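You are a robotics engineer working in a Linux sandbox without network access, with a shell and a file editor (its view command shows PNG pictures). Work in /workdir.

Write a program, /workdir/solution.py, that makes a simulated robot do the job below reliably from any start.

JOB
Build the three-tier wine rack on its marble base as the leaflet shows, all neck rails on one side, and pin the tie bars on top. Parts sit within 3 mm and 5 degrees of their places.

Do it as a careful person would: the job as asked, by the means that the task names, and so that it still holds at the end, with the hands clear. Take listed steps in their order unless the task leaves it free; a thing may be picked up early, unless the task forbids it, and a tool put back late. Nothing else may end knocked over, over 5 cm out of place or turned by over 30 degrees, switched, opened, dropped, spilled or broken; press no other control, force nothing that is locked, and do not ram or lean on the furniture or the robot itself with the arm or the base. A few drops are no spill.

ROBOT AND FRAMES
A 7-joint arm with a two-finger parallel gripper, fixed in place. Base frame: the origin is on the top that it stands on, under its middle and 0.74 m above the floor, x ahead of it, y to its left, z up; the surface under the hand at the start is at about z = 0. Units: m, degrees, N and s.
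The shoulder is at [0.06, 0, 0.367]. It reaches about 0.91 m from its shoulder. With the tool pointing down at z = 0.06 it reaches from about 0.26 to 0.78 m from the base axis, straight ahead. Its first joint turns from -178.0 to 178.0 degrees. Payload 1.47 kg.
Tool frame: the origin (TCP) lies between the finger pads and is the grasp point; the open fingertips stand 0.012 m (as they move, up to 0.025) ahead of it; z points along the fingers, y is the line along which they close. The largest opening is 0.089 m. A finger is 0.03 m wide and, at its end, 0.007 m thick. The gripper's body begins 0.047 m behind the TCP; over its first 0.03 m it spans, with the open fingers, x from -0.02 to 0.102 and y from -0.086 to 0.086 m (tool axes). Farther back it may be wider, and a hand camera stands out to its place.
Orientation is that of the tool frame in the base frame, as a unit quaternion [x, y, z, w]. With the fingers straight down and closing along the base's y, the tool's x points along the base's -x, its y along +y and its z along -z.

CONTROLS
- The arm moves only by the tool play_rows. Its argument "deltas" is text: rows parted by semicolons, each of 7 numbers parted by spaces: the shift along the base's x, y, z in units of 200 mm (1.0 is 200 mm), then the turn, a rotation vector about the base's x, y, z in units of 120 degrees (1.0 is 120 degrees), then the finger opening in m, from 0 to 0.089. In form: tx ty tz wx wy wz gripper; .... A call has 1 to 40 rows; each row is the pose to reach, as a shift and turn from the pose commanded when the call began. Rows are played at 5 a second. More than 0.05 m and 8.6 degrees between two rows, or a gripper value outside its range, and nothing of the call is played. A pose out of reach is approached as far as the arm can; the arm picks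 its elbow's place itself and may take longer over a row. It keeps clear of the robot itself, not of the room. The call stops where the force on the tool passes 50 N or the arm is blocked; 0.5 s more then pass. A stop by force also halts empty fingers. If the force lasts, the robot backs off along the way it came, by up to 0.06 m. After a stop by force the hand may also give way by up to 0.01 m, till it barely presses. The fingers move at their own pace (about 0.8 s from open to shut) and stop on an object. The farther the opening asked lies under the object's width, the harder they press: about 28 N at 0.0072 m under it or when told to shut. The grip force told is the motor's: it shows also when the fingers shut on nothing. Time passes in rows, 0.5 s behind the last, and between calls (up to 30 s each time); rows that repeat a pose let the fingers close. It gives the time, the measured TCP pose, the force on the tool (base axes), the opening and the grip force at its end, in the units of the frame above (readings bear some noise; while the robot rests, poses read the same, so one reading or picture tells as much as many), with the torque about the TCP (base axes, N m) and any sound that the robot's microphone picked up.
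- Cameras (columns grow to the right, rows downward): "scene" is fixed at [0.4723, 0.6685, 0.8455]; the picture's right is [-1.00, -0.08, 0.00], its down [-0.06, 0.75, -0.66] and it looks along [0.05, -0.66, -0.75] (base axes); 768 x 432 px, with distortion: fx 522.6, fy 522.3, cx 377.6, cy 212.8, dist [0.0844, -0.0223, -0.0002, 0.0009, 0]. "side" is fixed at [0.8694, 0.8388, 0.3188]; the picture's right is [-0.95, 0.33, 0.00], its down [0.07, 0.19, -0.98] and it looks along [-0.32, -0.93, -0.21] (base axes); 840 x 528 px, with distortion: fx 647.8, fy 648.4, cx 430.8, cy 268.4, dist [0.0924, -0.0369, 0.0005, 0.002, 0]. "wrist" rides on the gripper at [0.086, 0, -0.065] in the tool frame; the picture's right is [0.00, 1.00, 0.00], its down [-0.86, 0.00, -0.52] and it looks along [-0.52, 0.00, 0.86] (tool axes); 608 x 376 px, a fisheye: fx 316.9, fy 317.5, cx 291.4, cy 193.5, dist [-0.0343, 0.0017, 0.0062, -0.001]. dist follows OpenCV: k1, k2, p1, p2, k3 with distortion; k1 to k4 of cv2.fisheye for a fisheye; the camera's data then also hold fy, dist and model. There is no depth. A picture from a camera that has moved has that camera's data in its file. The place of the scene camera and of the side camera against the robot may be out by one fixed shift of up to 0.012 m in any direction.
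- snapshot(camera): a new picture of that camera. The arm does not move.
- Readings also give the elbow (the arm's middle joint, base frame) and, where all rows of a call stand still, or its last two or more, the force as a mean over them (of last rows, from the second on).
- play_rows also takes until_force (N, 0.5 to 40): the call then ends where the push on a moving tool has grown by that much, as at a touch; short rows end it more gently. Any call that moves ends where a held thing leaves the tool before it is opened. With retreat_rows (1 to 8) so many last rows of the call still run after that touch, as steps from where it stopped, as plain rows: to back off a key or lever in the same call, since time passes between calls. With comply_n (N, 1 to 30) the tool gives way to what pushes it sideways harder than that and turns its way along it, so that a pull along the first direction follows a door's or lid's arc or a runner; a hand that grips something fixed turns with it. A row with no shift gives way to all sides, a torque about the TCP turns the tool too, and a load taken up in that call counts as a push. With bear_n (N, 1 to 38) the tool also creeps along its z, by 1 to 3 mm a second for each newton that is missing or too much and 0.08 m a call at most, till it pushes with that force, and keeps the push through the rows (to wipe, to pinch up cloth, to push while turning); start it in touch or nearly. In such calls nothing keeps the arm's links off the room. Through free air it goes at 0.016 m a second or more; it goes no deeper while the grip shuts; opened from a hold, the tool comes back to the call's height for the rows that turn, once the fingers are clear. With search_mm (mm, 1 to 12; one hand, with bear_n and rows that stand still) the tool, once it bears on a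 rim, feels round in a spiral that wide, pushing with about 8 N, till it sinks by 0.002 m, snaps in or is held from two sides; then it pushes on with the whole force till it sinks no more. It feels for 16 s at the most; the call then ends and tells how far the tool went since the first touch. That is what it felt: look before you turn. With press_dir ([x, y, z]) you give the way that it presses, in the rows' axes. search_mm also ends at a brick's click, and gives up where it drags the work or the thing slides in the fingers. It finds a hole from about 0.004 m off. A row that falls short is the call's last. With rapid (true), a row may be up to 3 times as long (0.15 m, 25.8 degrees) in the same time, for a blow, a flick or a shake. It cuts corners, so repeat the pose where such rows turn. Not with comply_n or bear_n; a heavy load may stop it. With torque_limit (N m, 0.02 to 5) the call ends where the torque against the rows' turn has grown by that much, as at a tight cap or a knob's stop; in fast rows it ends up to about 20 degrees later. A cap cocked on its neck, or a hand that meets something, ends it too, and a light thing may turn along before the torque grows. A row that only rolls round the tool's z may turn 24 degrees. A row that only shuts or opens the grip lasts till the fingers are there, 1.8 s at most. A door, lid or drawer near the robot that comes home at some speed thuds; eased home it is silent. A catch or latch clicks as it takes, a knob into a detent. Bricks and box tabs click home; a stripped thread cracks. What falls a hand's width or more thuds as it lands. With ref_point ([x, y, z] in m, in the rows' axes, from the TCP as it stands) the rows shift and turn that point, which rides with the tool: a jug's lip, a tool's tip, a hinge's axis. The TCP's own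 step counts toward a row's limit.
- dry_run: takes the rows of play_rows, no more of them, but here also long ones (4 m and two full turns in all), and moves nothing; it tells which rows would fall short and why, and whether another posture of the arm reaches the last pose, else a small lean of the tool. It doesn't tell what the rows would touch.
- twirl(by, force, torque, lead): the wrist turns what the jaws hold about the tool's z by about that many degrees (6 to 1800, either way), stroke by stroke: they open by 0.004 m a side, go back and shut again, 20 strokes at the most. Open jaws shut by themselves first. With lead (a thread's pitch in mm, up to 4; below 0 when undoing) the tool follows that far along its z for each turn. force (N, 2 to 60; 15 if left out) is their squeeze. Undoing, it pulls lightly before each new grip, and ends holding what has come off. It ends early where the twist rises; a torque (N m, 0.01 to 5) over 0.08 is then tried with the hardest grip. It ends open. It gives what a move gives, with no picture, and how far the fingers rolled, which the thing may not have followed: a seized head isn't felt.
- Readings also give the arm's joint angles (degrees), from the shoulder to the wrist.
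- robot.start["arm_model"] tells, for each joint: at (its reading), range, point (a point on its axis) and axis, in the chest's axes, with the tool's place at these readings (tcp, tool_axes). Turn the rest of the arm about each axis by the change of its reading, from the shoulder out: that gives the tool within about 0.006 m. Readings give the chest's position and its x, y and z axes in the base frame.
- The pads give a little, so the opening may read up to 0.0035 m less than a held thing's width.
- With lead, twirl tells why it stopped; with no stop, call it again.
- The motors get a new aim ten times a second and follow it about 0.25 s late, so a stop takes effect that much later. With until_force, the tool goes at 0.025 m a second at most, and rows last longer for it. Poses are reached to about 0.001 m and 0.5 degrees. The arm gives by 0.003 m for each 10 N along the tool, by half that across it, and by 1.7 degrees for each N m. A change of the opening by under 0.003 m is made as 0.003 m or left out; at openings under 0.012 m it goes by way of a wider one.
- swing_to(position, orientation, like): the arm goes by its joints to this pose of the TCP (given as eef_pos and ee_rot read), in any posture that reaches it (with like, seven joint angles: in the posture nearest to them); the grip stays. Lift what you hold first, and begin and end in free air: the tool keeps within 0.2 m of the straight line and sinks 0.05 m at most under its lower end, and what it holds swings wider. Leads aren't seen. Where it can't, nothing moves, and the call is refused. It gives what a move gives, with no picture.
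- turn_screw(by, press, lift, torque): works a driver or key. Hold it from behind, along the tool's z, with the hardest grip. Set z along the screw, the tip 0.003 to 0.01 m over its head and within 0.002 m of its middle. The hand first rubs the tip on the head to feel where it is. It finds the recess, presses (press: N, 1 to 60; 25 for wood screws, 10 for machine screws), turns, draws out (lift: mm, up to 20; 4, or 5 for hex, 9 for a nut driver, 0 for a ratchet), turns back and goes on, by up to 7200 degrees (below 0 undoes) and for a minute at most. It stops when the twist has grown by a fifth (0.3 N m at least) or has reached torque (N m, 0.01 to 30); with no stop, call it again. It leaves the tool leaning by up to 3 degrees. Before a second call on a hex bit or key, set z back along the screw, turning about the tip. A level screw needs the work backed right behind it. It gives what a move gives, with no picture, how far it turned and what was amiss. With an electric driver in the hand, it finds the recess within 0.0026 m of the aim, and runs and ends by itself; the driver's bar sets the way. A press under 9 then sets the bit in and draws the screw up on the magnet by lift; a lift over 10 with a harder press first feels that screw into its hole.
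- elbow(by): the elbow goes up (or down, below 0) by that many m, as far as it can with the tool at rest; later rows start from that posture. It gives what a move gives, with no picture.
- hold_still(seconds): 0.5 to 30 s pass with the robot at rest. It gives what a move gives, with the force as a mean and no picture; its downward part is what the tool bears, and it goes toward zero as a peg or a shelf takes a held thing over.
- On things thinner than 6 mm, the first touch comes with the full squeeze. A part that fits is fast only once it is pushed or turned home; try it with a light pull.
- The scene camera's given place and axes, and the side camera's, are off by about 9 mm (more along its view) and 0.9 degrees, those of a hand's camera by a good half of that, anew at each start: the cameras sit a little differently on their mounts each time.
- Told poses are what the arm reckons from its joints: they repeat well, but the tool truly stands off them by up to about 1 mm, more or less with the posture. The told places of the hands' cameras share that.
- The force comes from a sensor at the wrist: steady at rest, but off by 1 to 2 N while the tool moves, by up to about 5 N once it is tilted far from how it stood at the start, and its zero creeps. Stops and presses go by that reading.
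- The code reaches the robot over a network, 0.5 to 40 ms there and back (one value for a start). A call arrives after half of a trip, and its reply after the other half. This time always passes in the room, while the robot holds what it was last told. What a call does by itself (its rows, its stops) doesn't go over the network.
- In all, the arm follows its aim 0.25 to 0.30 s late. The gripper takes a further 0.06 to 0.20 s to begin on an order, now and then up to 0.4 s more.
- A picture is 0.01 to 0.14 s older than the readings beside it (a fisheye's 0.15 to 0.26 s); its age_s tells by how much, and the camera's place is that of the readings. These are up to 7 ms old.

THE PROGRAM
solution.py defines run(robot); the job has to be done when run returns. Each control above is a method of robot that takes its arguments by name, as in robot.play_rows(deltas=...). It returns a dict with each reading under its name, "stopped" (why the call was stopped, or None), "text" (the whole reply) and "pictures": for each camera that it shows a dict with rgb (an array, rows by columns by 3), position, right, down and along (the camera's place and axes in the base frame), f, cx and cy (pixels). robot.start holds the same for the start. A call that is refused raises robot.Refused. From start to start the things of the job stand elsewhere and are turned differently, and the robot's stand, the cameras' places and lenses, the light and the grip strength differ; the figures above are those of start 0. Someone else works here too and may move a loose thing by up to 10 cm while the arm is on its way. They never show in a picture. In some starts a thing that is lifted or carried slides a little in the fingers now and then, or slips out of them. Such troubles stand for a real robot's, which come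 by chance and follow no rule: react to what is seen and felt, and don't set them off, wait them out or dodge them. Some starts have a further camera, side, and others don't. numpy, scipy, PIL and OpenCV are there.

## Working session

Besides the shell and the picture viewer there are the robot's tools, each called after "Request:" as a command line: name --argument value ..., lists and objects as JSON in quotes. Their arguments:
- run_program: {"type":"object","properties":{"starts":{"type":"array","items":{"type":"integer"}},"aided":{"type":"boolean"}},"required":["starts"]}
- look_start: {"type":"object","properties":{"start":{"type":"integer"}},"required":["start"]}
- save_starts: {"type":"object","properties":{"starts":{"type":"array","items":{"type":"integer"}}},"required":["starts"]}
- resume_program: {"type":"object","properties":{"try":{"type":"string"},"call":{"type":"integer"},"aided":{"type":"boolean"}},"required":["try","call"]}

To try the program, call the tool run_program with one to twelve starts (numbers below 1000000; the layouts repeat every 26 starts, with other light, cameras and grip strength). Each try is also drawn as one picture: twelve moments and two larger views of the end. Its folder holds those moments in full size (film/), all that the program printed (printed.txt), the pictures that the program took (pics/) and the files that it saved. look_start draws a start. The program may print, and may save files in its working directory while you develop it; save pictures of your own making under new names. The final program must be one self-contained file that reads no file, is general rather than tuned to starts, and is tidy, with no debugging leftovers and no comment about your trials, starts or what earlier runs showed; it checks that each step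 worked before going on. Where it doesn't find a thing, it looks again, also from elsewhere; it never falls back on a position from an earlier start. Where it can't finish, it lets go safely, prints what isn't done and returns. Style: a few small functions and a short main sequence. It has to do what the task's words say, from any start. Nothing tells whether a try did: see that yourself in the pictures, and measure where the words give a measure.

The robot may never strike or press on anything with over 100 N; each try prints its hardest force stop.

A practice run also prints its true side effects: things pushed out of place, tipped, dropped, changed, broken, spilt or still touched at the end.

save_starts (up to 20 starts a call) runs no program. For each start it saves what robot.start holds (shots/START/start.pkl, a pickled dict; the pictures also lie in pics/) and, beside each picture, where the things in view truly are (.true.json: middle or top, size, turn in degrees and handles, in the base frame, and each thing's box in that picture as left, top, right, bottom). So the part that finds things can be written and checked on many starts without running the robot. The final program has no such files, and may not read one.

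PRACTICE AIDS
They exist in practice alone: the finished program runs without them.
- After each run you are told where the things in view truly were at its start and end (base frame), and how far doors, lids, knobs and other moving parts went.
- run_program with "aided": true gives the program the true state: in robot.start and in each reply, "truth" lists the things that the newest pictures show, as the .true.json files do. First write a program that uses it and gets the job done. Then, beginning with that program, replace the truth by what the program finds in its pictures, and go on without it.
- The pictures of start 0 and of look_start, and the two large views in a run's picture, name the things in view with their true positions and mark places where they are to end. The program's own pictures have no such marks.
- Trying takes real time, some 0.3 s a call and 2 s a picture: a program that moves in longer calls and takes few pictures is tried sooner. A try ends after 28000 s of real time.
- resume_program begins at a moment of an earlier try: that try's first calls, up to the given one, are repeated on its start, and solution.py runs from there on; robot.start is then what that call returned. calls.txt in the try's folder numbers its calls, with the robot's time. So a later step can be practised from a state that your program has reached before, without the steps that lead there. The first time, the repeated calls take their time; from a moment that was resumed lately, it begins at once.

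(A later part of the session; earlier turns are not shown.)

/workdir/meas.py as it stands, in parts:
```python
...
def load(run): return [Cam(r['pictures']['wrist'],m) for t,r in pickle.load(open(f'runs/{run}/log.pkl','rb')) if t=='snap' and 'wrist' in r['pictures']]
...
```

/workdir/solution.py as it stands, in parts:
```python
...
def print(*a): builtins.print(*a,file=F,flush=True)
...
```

Request:
run_program --starts '[0,26,52,78]' --aided true

```text
start 0: the program ran to its end; ended at 147 s after 141 calls; force stops 0; side effects: none; picture: runs/007_start0/film.png
truly, at the start (base frame, m): marble base middle [0.462, -0.002, 0.018], turned -139.0 degrees; neck rail middle [0.441, 0.267, 0.02], turned 24.0 degrees; belly rail middle [0.746, 0.135, 0.02], turned -156.0 degrees; rack post middle [0.384, -0.182, 0.053], turned -138.0 degrees; rack post middle [0.346, -0.217, 0.053], turned -138.0 degrees; rack post middle [0.307, -0.252, 0.053], turned -138.0 degrees; rack post middle [0.269, -0.287, 0.053], turned -138.0 degrees; neck rail middle [0.637, 0.244, 0.02], turned -120.0 degrees; belly rail middle [0.757, 0.026, 0.02], turned 49.0 degrees; rack post middle [0.419, -0.221, 0.053], turned -138.0 degrees; rack post middle [0.381, -0.255, 0.053], turned -138.0 degrees; rack post middle [0.342, -0.29, 0.053], turned -138.0 degrees; rack post middle [0.303, -0.325, 0.053], turned -138.0 degrees; neck rail middle [0.683, 0.184, 0.02], turned -138.0 degrees; belly rail middle [0.648, -0.24, 0.02], turned 118.0 degrees; tie bar middle [0.14, -0.335, 0.007], turned 174.0 degrees
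truly, at the end (base frame, m): marble base middle [0.462, -0.002, 0.018], turned -139.0 degrees; neck rail middle [0.426, 0.039, 0.04], turned 41.0 degrees; belly rail middle [0.746, 0.135, 0.02], turned -156.0 degrees; rack post middle [0.502, 0.106, 0.091], turned -139.0 degrees; rack post middle [0.346, -0.217, 0.053], turned -138.0 degrees; rack post middle [0.307, -0.252, 0.053], turned -138.0 degrees; rack post middle [0.269, -0.287, 0.053], turned -138.0 degrees; neck rail middle [0.637, 0.244, 0.02], turned -120.0 degrees; belly rail middle [0.757, 0.026, 0.02], turned 49.0 degrees; rack post middle [0.35, -0.028, 0.091], turned -140.0 degrees; rack post middle [0.381, -0.255, 0.053], turned -138.0 degrees; rack post middle [0.342, -0.29, 0.053], turned -138.0 degrees; rack post middle [0.303, -0.325, 0.053], turned -138.0 degrees; neck rail middle [0.683, 0.184, 0.02], turned -138.0 degrees; belly rail middle [0.498, -0.044, 0.04], turned -138.0 degrees; tie bar middle [0.14, -0.335, 0.007], turned 174.0 degrees

start 26: the program ran to its end; ended at 148 s after 141 calls; force stops 0; side effects: none; picture: runs/007_start26/film.png
truly, at the start (base frame, m): marble base middle [0.462, -0.002, 0.018], turned -139.0 degrees; neck rail middle [0.441, 0.267, 0.02], turned 24.0 degrees; belly rail middle [0.746, 0.135, 0.02], turned -156.0 degrees; rack post middle [0.384, -0.182, 0.053], turned -138.0 degrees; rack post middle [0.346, -0.217, 0.053], turned -138.0 degrees; rack post middle [0.307, -0.252, 0.053], turned -138.0 degrees; rack post middle [0.269, -0.287, 0.053], turned -138.0 degrees; neck rail middle [0.637, 0.244, 0.02], turned -120.0 degrees; belly rail middle [0.757, 0.026, 0.02], turned 49.0 degrees; rack post middle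 [0.419, -0.221, 0.053], turned -138.0 degrees; rack post middle [0.381, -0.255, 0.053], turned -138.0 degrees; rack post middle [0.342, -0.29, 0.053], turned -138.0 degrees; rack post middle [0.303, -0.325, 0.053], turned -138.0 degrees; neck rail middle [0.683, 0.184, 0.02], turned -138.0 degrees; belly rail middle [0.648, -0.24, 0.02], turned 118.0 degrees; tie bar middle [0.14, -0.335, 0.007], turned 174.0 degrees
truly, at the end (base frame, m): marble base middle [0.462, -0.002, 0.018], turned -139.0 degrees; neck rail middle [0.426, 0.039, 0.04], turned 41.0 degrees; belly rail middle [0.746, 0.135, 0.02], turned -156.0 degrees; rack post middle [0.503, 0.107, 0.091], turned -139.0 degrees; rack post middle [0.346, -0.217, 0.053], turned -138.0 degrees; rack post middle [0.307, -0.252, 0.053], turned -138.0 degrees; rack post middle [0.269, -0.287, 0.053], turned -138.0 degrees; neck rail middle [0.637, 0.244, 0.02], turned -120.0 degrees; belly rail middle [0.757, 0.026, 0.02], turned 49.0 degrees; rack post middle [0.35, -0.028, 0.091], turned -139.0 degrees; rack post middle [0.381, -0.255, 0.053], turned -138.0 degrees; rack post middle [0.342, -0.29, 0.053], turned -138.0 degrees; rack post middle [0.303, -0.325, 0.053], turned -138.0 degrees; neck rail middle [0.683, 0.184, 0.02], turned -138.0 degrees; belly rail middle [0.498, -0.044, 0.04], turned -139.0 degrees; tie bar middle [0.14, -0.335, 0.007], turned 174.0 degrees

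start 52: the program ran to its end; ended at 153 s after 141 calls; force stops 0; side effects: none; picture: runs/007_start52/film.png
truly, at the start (base frame, m): marble base middle [0.462, -0.002, 0.018], turned -139.0 degrees; neck rail middle [0.441, 0.267, 0.02], turned 24.0 degrees; belly rail middle [0.746, 0.135, 0.02], turned -156.0 degrees; rack post middle [0.384, -0.182, 0.053], turned -138.0 degrees; rack post middle [0.346, -0.217, 0.053], turned -138.0 degrees; rack post middle [0.307, -0.252, 0.053], turned -138.0 degrees; rack post middle [0.269, -0.287, 0.053], turned -138.0 degrees; neck rail middle [0.637, 0.244, 0.02], turned -120.0 degrees; belly rail middle [0.757, 0.026, 0.02], turned 49.0 degrees; rack post middle [0.419, -0.221, 0.053], turned -138.0 degrees; rack post middle [0.381, -0.255, 0.053], turned -138.0 degrees; rack post middle [0.342, -0.29, 0.053], turned -138.0 degrees; rack post middle [0.303, -0.325, 0.053], turned -138.0 degrees; neck rail middle [0.683, 0.184, 0.02], turned -138.0 degrees; belly rail middle [0.648, -0.24, 0.02], turned 118.0 degrees; tie bar middle [0.14, -0.335, 0.007], turned 174.0 degrees
truly, at the end (base frame, m): marble base middle [0.462, -0.002, 0.018], turned -139.0 degrees; neck rail middle [0.426, 0.039, 0.04], turned 41.0 degrees; belly rail middle [0.746, 0.135, 0.02], turned -156.0 degrees; rack post middle [0.503, 0.107, 0.091], turned -139.0 degrees; rack post middle [0.346, -0.217, 0.053], turned -138.0 degrees; rack post middle [0.307, -0.252, 0.053], turned -138.0 degrees; rack post middle [0.269, -0.287, 0.053], turned -138.0 degrees; neck rail middle [0.637, 0.244, 0.02], turned -120.0 degrees; belly rail middle [0.757, 0.026, 0.02], turned 49.0 degrees; rack post middle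 [0.35, -0.028, 0.091], turned -138.0 degrees; rack post middle [0.381, -0.255, 0.053], turned -138.0 degrees; rack post middle [0.342, -0.29, 0.053], turned -138.0 degrees; rack post middle [0.303, -0.325, 0.053], turned -138.0 degrees; neck rail middle [0.683, 0.184, 0.02], turned -138.0 degrees; belly rail middle [0.498, -0.044, 0.04], turned -139.0 degrees; tie bar middle [0.14, -0.335, 0.007], turned 174.0 degrees

start 78: the program ran to its end; ended at 151 s after 141 calls; force stops 0; side effects: none; picture: runs/007_start78/film.png
truly, at the start (base frame, m): marble base middle [0.462, -0.002, 0.018], turned -139.0 degrees; neck rail middle [0.441, 0.267, 0.02], turned 24.0 degrees; belly rail middle [0.746, 0.135, 0.02], turned -156.0 degrees; rack post middle [0.384, -0.182, 0.053], turned -138.0 degrees; rack post middle [0.346, -0.217, 0.053], turned -138.0 degrees; rack post middle [0.307, -0.252, 0.053], turned -138.0 degrees; rack post middle [0.269, -0.287, 0.053], turned -138.0 degrees; neck rail middle [0.637, 0.244, 0.02], turned -120.0 degrees; belly rail middle [0.757, 0.026, 0.02], turned 49.0 degrees; rack post middle [0.419, -0.221, 0.053], turned -138.0 degrees; rack post middle [0.381, -0.255, 0.053], turned -138.0 degrees; rack post middle [0.342, -0.29, 0.053], turned -138.0 degrees; rack post middle [0.303, -0.325, 0.053], turned -138.0 degrees; neck rail middle [0.683, 0.184, 0.02], turned -138.0 degrees; belly rail middle [0.648, -0.24, 0.02], turned 118.0 degrees; tie bar middle [0.14, -0.335, 0.007], turned 174.0 degrees
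truly, at the end (base frame, m): marble base middle [0.462, -0.002, 0.018], turned -139.0 degrees; neck rail middle [0.426, 0.039, 0.04], turned 41.0 degrees; belly rail middle [0.748, 0.137, 0.02], turned -157.0 degrees; rack post middle [0.503, 0.106, 0.091], turned -139.0 degrees; rack post middle [0.346, -0.217, 0.053], turned -138.0 degrees; rack post middle [0.307, -0.252, 0.053], turned -138.0 degrees; rack post middle [0.269, -0.287, 0.053], turned -138.0 degrees; neck rail middle [0.637, 0.244, 0.02], turned -120.0 degrees; belly rail middle [0.757, 0.026, 0.02], turned 49.0 degrees; rack post middle [0.35, -0.028, 0.091], turned -139.0 degrees; rack post middle [0.381, -0.255, 0.053], turned -138.0 degrees; rack post middle [0.342, -0.29, 0.053], turned -138.0 degrees; rack post middle [0.303, -0.325, 0.053], turned -138.0 degrees; neck rail middle [0.683, 0.184, 0.02], turned -138.0 degrees; belly rail middle [0.568, -0.229, 0.02], turned 117.0 degrees; tie bar middle [0.14, -0.335, 0.007], turned 174.0 degrees
```

```bash
cd /workdir && ls && cat geo.py explib.py mont.py && ls runs
```

```text
ba0.py
explib.py
geo.py
m0.npy
meas.py
meas2.py
mont.py
pics
plot_layouts.py
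runs
shots
solution.py
start0
v
import numpy as np, cv2, pickle
from scipy.spatial.transform import Rotation as Rot
class Cam:
    def __init__(s,p,m=np.zeros(6)):
        s.p=p; s.rgb=p['rgb']
        R=np.array([p['right'],p['down'],p['along']]).T
        u,_,vt=np.linalg.svd(R); R=u@vt
        s.R0=R; s.t0=np.array(p['position'],float); s.set(m)
    def set(s,m):
        s.R=s.R0@Rot.from_rotvec(m[3:]).as_matrix(); s.t=s.t0+s.R0@m[:3]; return s
    def proj(s,P):
        q=(np.asarray(P)-s.t)@s.R; p=s.p
        r=np.hypot(q[...,0],q[...,1])+1e-12; th=np.arctan2(r,q[...,2]); k=p['dist']; t2=th*th
        g=th*(1+t2*(k[0]+t2*(k[1]+t2*(k[2]+t2*k[3]))))/r
        return np.stack([p['f']*g*q[...,0]+p['cx'],p['fy']*g*q[...,1]+p['cy']],-1)
    def ray(s,uv):
        p=s.p; uv=np.asarray(uv,float); x=(uv[...,0]-p['cx'])/p['f']; y=(uv[...,1]-p['cy'])/p['fy']
        d=np.hypot(x,y)+1e-12; th=d.copy(); k=p['dist']
        for _ in range(8):
            t2=th*th; th=d/(1+t2*(k[0]+t2*(k[1]+t2*(k[2]+t2*k[3]))))
        return np.stack([np.sin(th)*x/d,np.sin(th)*y/d,np.cos(th)],-1)@s.R.T
    def plane(s,uv,z):
        d=s.ray(uv); return s.t+d*((z-s.t[2])/d[...,2])[...,None]
    def warp(s,P,im=None,interp=cv2.INTER_CUBIC):
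        uv=s.proj(P).astype(np.float32)
        return cv2.remap(s.rgb if im is None else im,uv[...,0],uv[...,1],interp)
def grid(c,u,v,a,b,res):
    A,B=np.meshgrid(np.arange(-a,a+1e-9,res),np.arange(-b,b+1e-9,res))
    return np.asarray(c)+A[...,None]*np.asarray(u)+B[...,None]*np.asarray(v)
import numpy as np, pickle, time
from scipy.spatial.transform import Rotation as Rot

LOG=[]
def orient(yaw, lean=0.0):
    yaw=np.radians(yaw);lean=np.radians(lean)
    c,s=np.cos(yaw),np.sin(yaw)
    R=np.array([[c,s,0],[s,-c,0],[0,0,-1.0]])
    return R@Rot.from_rotvec([0,lean,0]).as_matrix()
class X:
    def __init__(s,robot):
        s.robot=robot; s.r=robot.start; s.g=0.089; s.sync()
    def sync(s):
        s.p=np.array(s.r['eef_pos']); s.R=Rot.from_quat(s.r['ee_rot']).as_matrix()
    def keep(s,r,tag):
        s.r=r
        LOG.append((tag,{k:(v if k!='pictures' else {c:dict(p) for c,p in v.items()}) for k,v in r.items()}))
        extra={k:v for k,v in r.items() if k not in ('text','clock','eef_pos','ee_rot','joint angles','stopped','pictures','truth','elbow','chest position','chest axes','contact_force','torque','opening','gripper_force',"joints allow a turn about the tool's z of")}
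        print(tag,r['clock'],r['eef_pos'],r['ee_rot'],'F',r['contact_force'],'T',r['torque'],'g',r['opening'],r['gripper_force'],r['stopped'],extra)
        return r
    def move(s,p,R=None,g=None,hold=0,step=0.04,track=True,**kw):
        if not track: s.sync()
        R=s.R if R is None else R
        if g is not None: s.g=g
        w=np.degrees(Rot.from_matrix(R@s.R.T).as_rotvec());d=np.array(p)-s.p
        n=int(max(np.linalg.norm(d)/step,np.linalg.norm(w)/8))+1
        rows=[np.r_[d*k/n/0.2,w*k/n/120,s.g] for k in range(1,n+1)]
        rows+=[rows[-1]]*hold
        r=s.robot.play_rows(deltas=';'.join(' '.join('%.5f'%x for x in row) for row in rows),**kw)
        s.keep(r,'move'); s.p=np.array(p,float); s.R=R
        print('   err',np.round((np.array(r['eef_pos'])-p)*1000,2),np.round(np.degrees((Rot.from_quat(r['ee_rot'])*Rot.from_matrix(R).inv()).as_rotvec()),2))
        return r
    def snap(s,c='wrist'):
        r=s.robot.snapshot(camera=c)
        LOG.append(('snap',{k:(v if k!='pictures' else {c:dict(p) for c,p in v.items()}) for k,v in r.items()}))
        return r
    def look(s,target,yaw,dist,lean=0.0,hold=3):
        R=orient(yaw,lean)
        cam=np.array(target)-R@np.array([-0.52,0,0.855])*dist
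        s.move(cam-R@np.array([0.086,0,-0.065]),R,hold=hold)
        s.snap()
    def swing(s,p,R,like):
        s.keep(s.robot.swing_to(position=list(p),orientation=Rot.from_matrix(R).as_quat().tolist(),like=like),'swing'); s.sync()
def save(): pickle.dump(LOG,open('log.pkl','wb'))
import sys,cv2,numpy as np
def mont(files,out,cols=3,scale=1.0,labels=None):
    ims=[]
    for i,f in enumerate(files):
        im=cv2.imread(f) if isinstance(f,str) else f.copy()
        if scale!=1: im=cv2.resize(im,None,fx=scale,fy=scale,interpolation=cv2.INTER_CUBIC if scale>1 else cv2.INTER_AREA)
        lab=labels[i] if labels else (f.split('/')[-1][:-4] if isinstance(f,str) else str(i))
        cv2.putText(im,str(lab),(5,18),0,0.55,(0,0,255),2); ims.append(im)
    h=max(i.shape[0] for i in ims);w=max(i.shape[1] for i in ims)
    ims=[cv2.copyMakeBorder(i,0,h-i.shape[0],0,w-i.shape[1],cv2.BORDER_CONSTANT) for i in ims]
    while len(ims)%cols: ims.append(0*ims[0])
    cv2.imwrite(out,np.vstack([np.hstack(ims[i:i+cols]) for i in range(0,len(ims),cols)]))
if __name__=='__main__':
    mont(sys.argv[4:],sys.argv[1],int(sys.argv[2]),float(sys.argv[3]))
003_start0
004_start0
005_start0
006_start0
006_start10
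006_start11
006_start2
006_start4
006_start5
006_start8
006_start9
007_start0
007_start26
007_start52
007_start78
```

```bash
cd /workdir && cat plot_layouts.py ba0.py && cat solution.py && python -c "
import json;d=json.load(open('shots/0/pics/'+[f for f in __import__('os').listdir('shots/0/pics') if 'scene' in f and 'true' in f][0]));print(json.dumps(d)[:2500])"
```

```text
import pickle,json,glob
import numpy as np, cv2
def truth(s):
    names={}
    for f in glob.glob(f'shots/{s}/pics/*.true.json'):
        for t in json.load(open(f))['things']:
            names[(t['name'],tuple(t['centre']))]=t
    return list(names.values())
def proj(p,P):
    d=P-p['position']; x=d@p['right']; y=d@p['down']; z=d@p['along']
    x=x/z;y=y/z;r2=x*x+y*y;k1,k2,p1,p2,k3=p['dist']
    g=1+k1*r2+k2*r2**2+k3*r2**3
    return np.stack([p['f']*(x*g+2*p1*x*y+p2*(r2+2*x*x))+p['cx'],p['fy']*(y*g+p1*(r2+2*y*y)+2*p2*x*y)+p['cy']],-1)
if __name__=='__main__':
  tiles=[]
  for s in range(26):
    d=pickle.load(open(f'shots/{s}/start.pkl','rb'))
    p=d['pictures']['scene']
    res=0.003
    xs=np.arange(1.05,-0.3,-res); ys=np.arange(0.75,-0.75,-res)
    X,Y=np.meshgrid(xs,ys,indexing='ij')
    uv=proj(p,np.stack([X,Y,0*X+0.0],-1)).astype(np.float32)
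    im=cv2.remap(p['rgb'][...,::-1].copy(),uv[...,0],uv[...,1],cv2.INTER_LINEAR)
    px=lambda x,y:(int((0.75-y)/res),int((1.05-x)/res))
    for r in (0.26,0.78): cv2.circle(im,px(0,0),int(r/res),(0,0,255),1)
    for t in truth(s):
        a=np.radians(t['yaw']);u=np.array([np.cos(a),np.sin(a)]);v=np.array([-u[1],u[0]])
        c=np.array(t['centre'][:2])
        pts=[px(*(c+i*u*t['size'][0]/2+j*v*t['size'][1]/2)) for i,j in((1,1),(1,-1),(-1,-1),(-1,1))]
        cv2.polylines(im,[np.array(pts)],True,(0,255,0),1)
    cv2.putText(im,str(s),(10,30),0,1,(0,0,255),2)
    tiles.append(im)
    T=truth(s)
    print(s,'base',[(t['centre'],t['yaw'],round(np.hypot(*t['centre'][:2]),2)) for t in T if t['name']=='marble base'],'rails r',sorted(round(float(np.hypot(*t['centre'][:2])),2) for t in T if 'rail' in t['name']), 'posts',np.round([f([np.hypot(*t['centre'][:2]) for t in T if 'post' in t['name']]) for f in (min,max)],2),{tuple(t['size']) for t in T}.__len__())
  tiles+= [0*tiles[0]]
  for k in range(3):
    cv2.imwrite(f'v/top{k}.png',np.vstack([np.hstack(tiles[k*9+3*i:k*9+3*i+3]) for i in range(3)]))
from geo import *
from scipy.optimize import least_squares
from mont import mont
L=pickle.load(open('runs/004_start0/log.pkl','rb'))
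C=[Cam(r['pictures']['wrist']) for t,r in L if t=='snap' and 'wrist' in r['pictures']]
truth=L[0][1]['truth']
def holes(c):
    im=c.rgb.astype(np.float32); g=im[...,0]
    cl=cv2.morphologyEx(g,cv2.MORPH_CLOSE,cv2.getStructuringElement(cv2.MORPH_ELLIPSE,(31,31)))
    m=((g<0.55*cl)).astype(np.uint8)
    n,lab,st,cen=cv2.connectedComponentsWithStats(m)
    out=[]
    for i in range(1,n):
        x,y,w,h,a=st[i]
        if a<25 or a>900 or a<0.55*w*h or x<4 or y<4 or x+w>604 or y+h>372: continue
        mk=(lab==i).astype(np.uint8); d1=cv2.dilate(mk,np.ones((5,5)));d2=cv2.dilate(mk,np.ones((7,7)))
        ring=im[(d2>0)&(d1==0)]
        if np.percentile(ring[:,0]-ring[:,2],10)<15: continue
        hi=np.median(ring[:,0]); lo=np.percentile(g[mk>0],50)
        wgt=np.clip((0.9*hi-g)/(0.9*hi-lo-0.1*hi),0,1)*d1
        Y,X=np.nonzero(wgt); ww=wgt[Y,X]
        out.append((np.average(X,weights=ww),np.average(Y,weights=ww),a))
    return out
pts=[]
for t in truth:
    if 'rail' in t['name']:
        a=np.radians(t['yaw'])
        for sg in(1,-1): pts.append(np.array([t['centre'][0]+sg*0.102*np.cos(a),t['centre'][1]+sg*0.102*np.sin(a),0.04]))
pts=np.array(pts);obs=[]
for i,c in enumerate(C):
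    for u,v,a in holes(c):
        P=c.plane([u,v],0.04); d=np.linalg.norm(pts-P,axis=1); j=d.argmin()
        if d[j]<0.02 and i>0: obs.append((i,j,u,v))
print(len(obs))
import sys;ZP=float(sys.argv[1])
def res(x):
    m=x[:6]*1e-3; P=pts+x[6:].reshape(-1,3)*1e-3
    return np.r_[np.concatenate([C[i].set(m).proj(P[j])-[u,v] for i,j,u,v in obs]),x[6:]*0.02,x[8::3]*ZP]
s=least_squares(res,np.zeros(6+pts.size),loss='soft_l1',f_scale=0.5)
print(s.x[:3],np.degrees(s.x[3:6]*1e-3)); P=pts+s.x[6:].reshape(-1,3)*1e-3
print(np.round(s.x[6:].reshape(-1,3),1)); print(np.linalg.norm(P[::2]-P[1::2],axis=1))
r=res(s.x)[:2*len(obs)].reshape(-1,2)
print(r.std(0))
np.save('m0.npy',s.x[:6]*1e-3)
import numpy as np, pickle, time, builtins
F=open('full.txt','w')
def print(*a): builtins.print(*a,file=F,flush=True)
from scipy.spatial.transform import Rotation as Rot

LOG=[]
def orient(yaw, lean=0.0):
    yaw=np.radians(yaw);lean=np.radians(lean)
    c,s=np.cos(yaw),np.sin(yaw)
    R=np.array([[c,s,0],[s,-c,0],[0,0,-1.0]])
    return R@Rot.from_rotvec([0,lean,0]).as_matrix()
class X:
    def __init__(s,robot):
        s.robot=robot; s.r=robot.start; s.g=0.089; s.sync()
    def sync(s):
        s.p=np.array(s.r['eef_pos']); s.R=Rot.from_quat(s.r['ee_rot']).as_matrix()
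    def keep(s,r,tag):
        s.r=r
        if 'left' in (r['stopped'] or ''): builtins.print('DROP',r['clock'],r['eef_pos'],r['stopped'][:20])
        LOG.append((tag,{k:(v if k!='pictures' else {c:dict(p) for c,p in v.items()}) for k,v in r.items()}))
        extra={k:v for k,v in r.items() if k not in ('text','clock','eef_pos','ee_rot','joint angles','stopped','pictures','truth','elbow','chest position','chest axes','contact_force','torque','opening','gripper_force',"joints allow a turn about the tool's z of")}
        print(tag,r['clock'],r['eef_pos'],r['ee_rot'],'F',r['contact_force'],'T',r['torque'],'g',r['opening'],r['gripper_force'],r['stopped'],extra)
        return r
    def move(s,p,R=None,g=None,hold=0,step=0.04,track=True,**kw):
        if not track: s.sync()
        R=s.R if R is None else R
        if g is not None: s.g=g
        w=np.degrees(Rot.from_matrix(R@s.R.T).as_rotvec());d=np.array(p)-s.p
        n=int(max(np.linalg.norm(d)/step,np.linalg.norm(w)/8))+1
        rows=[np.r_[d*k/n/0.2,w*k/n/120,s.g] for k in range(1,n+1)]
        rows+=[rows[-1]]*hold
        r=s.robot.play_rows(deltas=';'.join(' '.join('%.5f'%x for x in row) for row in rows),**kw)
        s.keep(r,'move'); s.p=np.array(p,float); s.R=R
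        print('   err',np.round((np.array(r['eef_pos'])-p)*1000,2),np.round(np.degrees((Rot.from_quat(r['ee_rot'])*Rot.from_matrix(R).inv()).as_rotvec()),2))
        return r
    def snap(s,c='wrist'):
        r=s.robot.snapshot(camera=c)
        LOG.append(('snap',{k:(v if k!='pictures' else {c:dict(p) for c,p in v.items()}) for k,v in r.items()}))
        return r
    def look(s,target,yaw,dist,lean=0.0,hold=3):
        R=orient(yaw,lean)
        cam=np.array(target)-R@np.array([-0.52,0,0.855])*dist
        s.move(cam-R@np.array([0.086,0,-0.065]),R,hold=hold)
        s.snap()
    def swing(s,p,R,like):
        s.keep(s.robot.swing_to(position=list(p),orientation=Rot.from_matrix(R).as_quat().tolist(),like=like),'swing'); s.sync()
def save(): pickle.dump(LOG,open('log.pkl','wb'))
def U(d): a=np.radians(d);return np.array([np.cos(a),np.sin(a),0])
Z=np.array([0,0,1.])
def run(robot):
    x=X(robot)
    def fine(p,R,n=2):
        for i in range(n):
            e=np.array(p)-x.r['eef_pos']; w=(Rot.from_matrix(R)*Rot.from_quat(x.r['ee_rot']).inv())
            x.move(x.p+e,w.as_matrix()@x.R,hold=2)
            print('   fine',np.round((np.array(x.r['eef_pos'])-p)*1000,2),np.round(np.degrees((Rot.from_quat(x.r['ee_rot'])*Rot.from_matrix(R).inv()).as_rotvec()),2))
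    def pick(p,yaw,op,g):
        print('== pick',p)
        R=orient(yaw)
        x.move(np.r_[x.p[:2],0.22])
        x.move(np.r_[p[:2],0.22],R,g=op)
        x.move(p+Z*0.06,hold=2); x.snap()
        fine(p+Z*0.06,R)
        x.move(x.p-Z*0.06,hold=1,step=0.015); x.snap()
        x.move(x.p,g=g,hold=1); x.snap()
        x.move(x.p+Z*0.03,step=0.01,hold=2); x.snap()
        x.move(np.r_[x.p[:2],0.22],hold=2); x.snap(); x.snap('side')
    def place(p,yaw,op,over=0.025,force=8):
        print('== place',p)
        R=orient(yaw)
        x.move(np.r_[p[:2],0.22],R)
        x.move(p+Z*over,hold=2)
        fine(p+Z*over,R,1); x.snap()
        x.move(x.p-Z*(over+0.006),until_force=force,step=0.004)
        x.keep(robot.hold_still(seconds=0.5),'still'); x.snap(); x.snap('side')
        x.sync()
        x.move(x.p,g=op,hold=1)
        x.move(x.p+Z*0.05,hold=2,step=0.015); x.snap()
    x.swing([0.45,0,0.3],orient(0),[0,-10,0,120,0,60,0])
    B=np.array([0.4626,-0.0023,0]);by=41.3
    pick(np.array([0.4418,0.2669,0.036]),23.7,0.04,0.0)
    place(B+U(by+90)*0.055+Z*0.056,by,0.036)
    pick(np.array([0.6485,-0.2402,0.036]),-62,0.04,0.0)
    place(B-U(by+90)*0.055+U(by)*0.002+Z*0.056,by,0.036)
    H=np.array([0.33,-0.235,0])+U(42)*(-0.0015)
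    pick(H+U(42)*0.078+U(-48)*(-0.002)+Z*0.085,42,0.036,0.0)
    place(B+U(by+90)*0.055+U(by)*0.102+Z*0.123,by,0.036)
    pick(H+U(42)*0.078+U(-48)*(0.050)+Z*0.085,42,0.036,0.0)
    place(B+U(by+90)*0.055-U(by)*0.102+U(by)*0.002+Z*0.123,by,0.036,force=15)
    pick(np.array([0.3721,0.0838,0.050]),-49,0.04,0.0)
    place(B-U(by+90)*0.055+U(by)*0.102+Z*0.082,by,0.036,over=0.035)
    x.move(np.r_[x.p[:2],0.22])
    x.look([0.52,-0.2,0.03],0,0.25,15)
    x.look([0.52,-0.2,0.03],90,0.25,15)
    x.move(np.r_[x.p[:2],0.22])
    x.look([0.46,0,0.08],41,0.3,15)
    x.look([0.46,0,0.08],-49,0.25,0)
    save()
{"time_s": 0.0, "things": [{"name": "marble base", "centre": [0.462, -0.002, 0.018], "size": [0.26, 0.16, 0.035], "yaw": -139.0, "tilt": 0, "foot_top_z": [0.0, 0.035], "box": [331, 196, 481, 310]}, {"name": "neck rail", "centre": [0.441, 0.267, 0.02], "size": [0.236, 0.022, 0.04], "yaw": 24.0, "tilt": 0, "foot_top_z": [0.0, 0.04], "box": [340, 340, 482, 409]}, {"name": "belly rail", "centre": [0.746, 0.135, 0.02], "size": [0.236, 0.022, 0.04], "yaw": -156.0, "tilt": 0, "foot_top_z": [0.0, 0.04], "box": [180, 266, 314, 323]}, {"name": "rack post", "centre": [0.384, -0.182, 0.053], "size": [0.022, 0.022, 0.092], "yaw": -138.0, "tilt": 0, "foot_top_z": [0.007, 0.099], "box": [440, 157, 453, 187]}, {"name": "rack post", "centre": [0.346, -0.217, 0.053], "size": [0.022, 0.022, 0.092], "yaw": -138.0, "tilt": 0, "foot_top_z": [0.007, 0.099], "box": [457, 147, 470, 177]}, {"name": "rack post", "centre": [0.307, -0.252, 0.053], "size": [0.022, 0.022, 0.092], "yaw": -138.0, "tilt": 0, "foot_top_z": [0.007, 0.099], "box": [474, 138, 487, 168]}, {"name": "rack post", "centre": [0.269, -0.287, 0.053], "size": [0.022, 0.022, 0.092], "yaw": -138.0, "tilt": 0, "foot_top_z": [0.007, 0.099], "box":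 [490, 128, 504, 158]}, {"name": "neck rail", "centre": [0.637, 0.244, 0.02], "size": [0.236, 0.022, 0.04], "yaw": -120.0, "tilt": 0, "foot_top_z": [0.0, 0.04], "box": [241, 294, 345, 419]}, {"name": "belly rail", "centre": [0.757, 0.026, 0.02], "size": [0.236, 0.022, 0.04], "yaw": 49.0, "tilt": 0, "foot_top_z": [0.0, 0.04], "box": [200, 207, 309, 291]}, {"name": "rack post", "centre": [0.419, -0.221, 0.053], "size": [0.022, 0.022, 0.092], "yaw": -138.0, "tilt": 0, "foot_top_z": [0.007, 0.099], "box": [425, 145, 436, 174]}, {"name": "rack post", "centre": [0.381, -0.255, 0.053], "size": [0.022, 0.022, 0.092], "yaw": -138.0, "tilt": 0, "foot_top_z": [0.007, 0.099], "box": [442, 135, 454, 163]}, {"name": "rack post", "centre": [0.342, -0.29, 0.053], "size": [0.022, 0.022, 0.092], "yaw": -138.0, "tilt": 0, "foot_top_z": [0.007, 0.099], "box": [458, 126, 471, 155]}, {"name": "rack post", "centre": [0.303, -0.325, 0.053], "size": [0.022, 0.022, 0.092], "yaw": -138.0, "tilt": 0, "foot_top_z": [0.007, 0.099], "box": [474, 117, 487, 146]}, {"name": "neck rail", "centre": [0.683, 0.184, 0.02], "size": [0.236, 0.022, 0.04], "yaw": -138.0, "tilt": 0, "foot_top_z": [0.0, 0.04], "box": [210, 275, 337, 367]}, {"name": "belly rail", "centre": [0.648, -0.24, 0.02], "size": [0.236, 0.022, 0.04], "
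```

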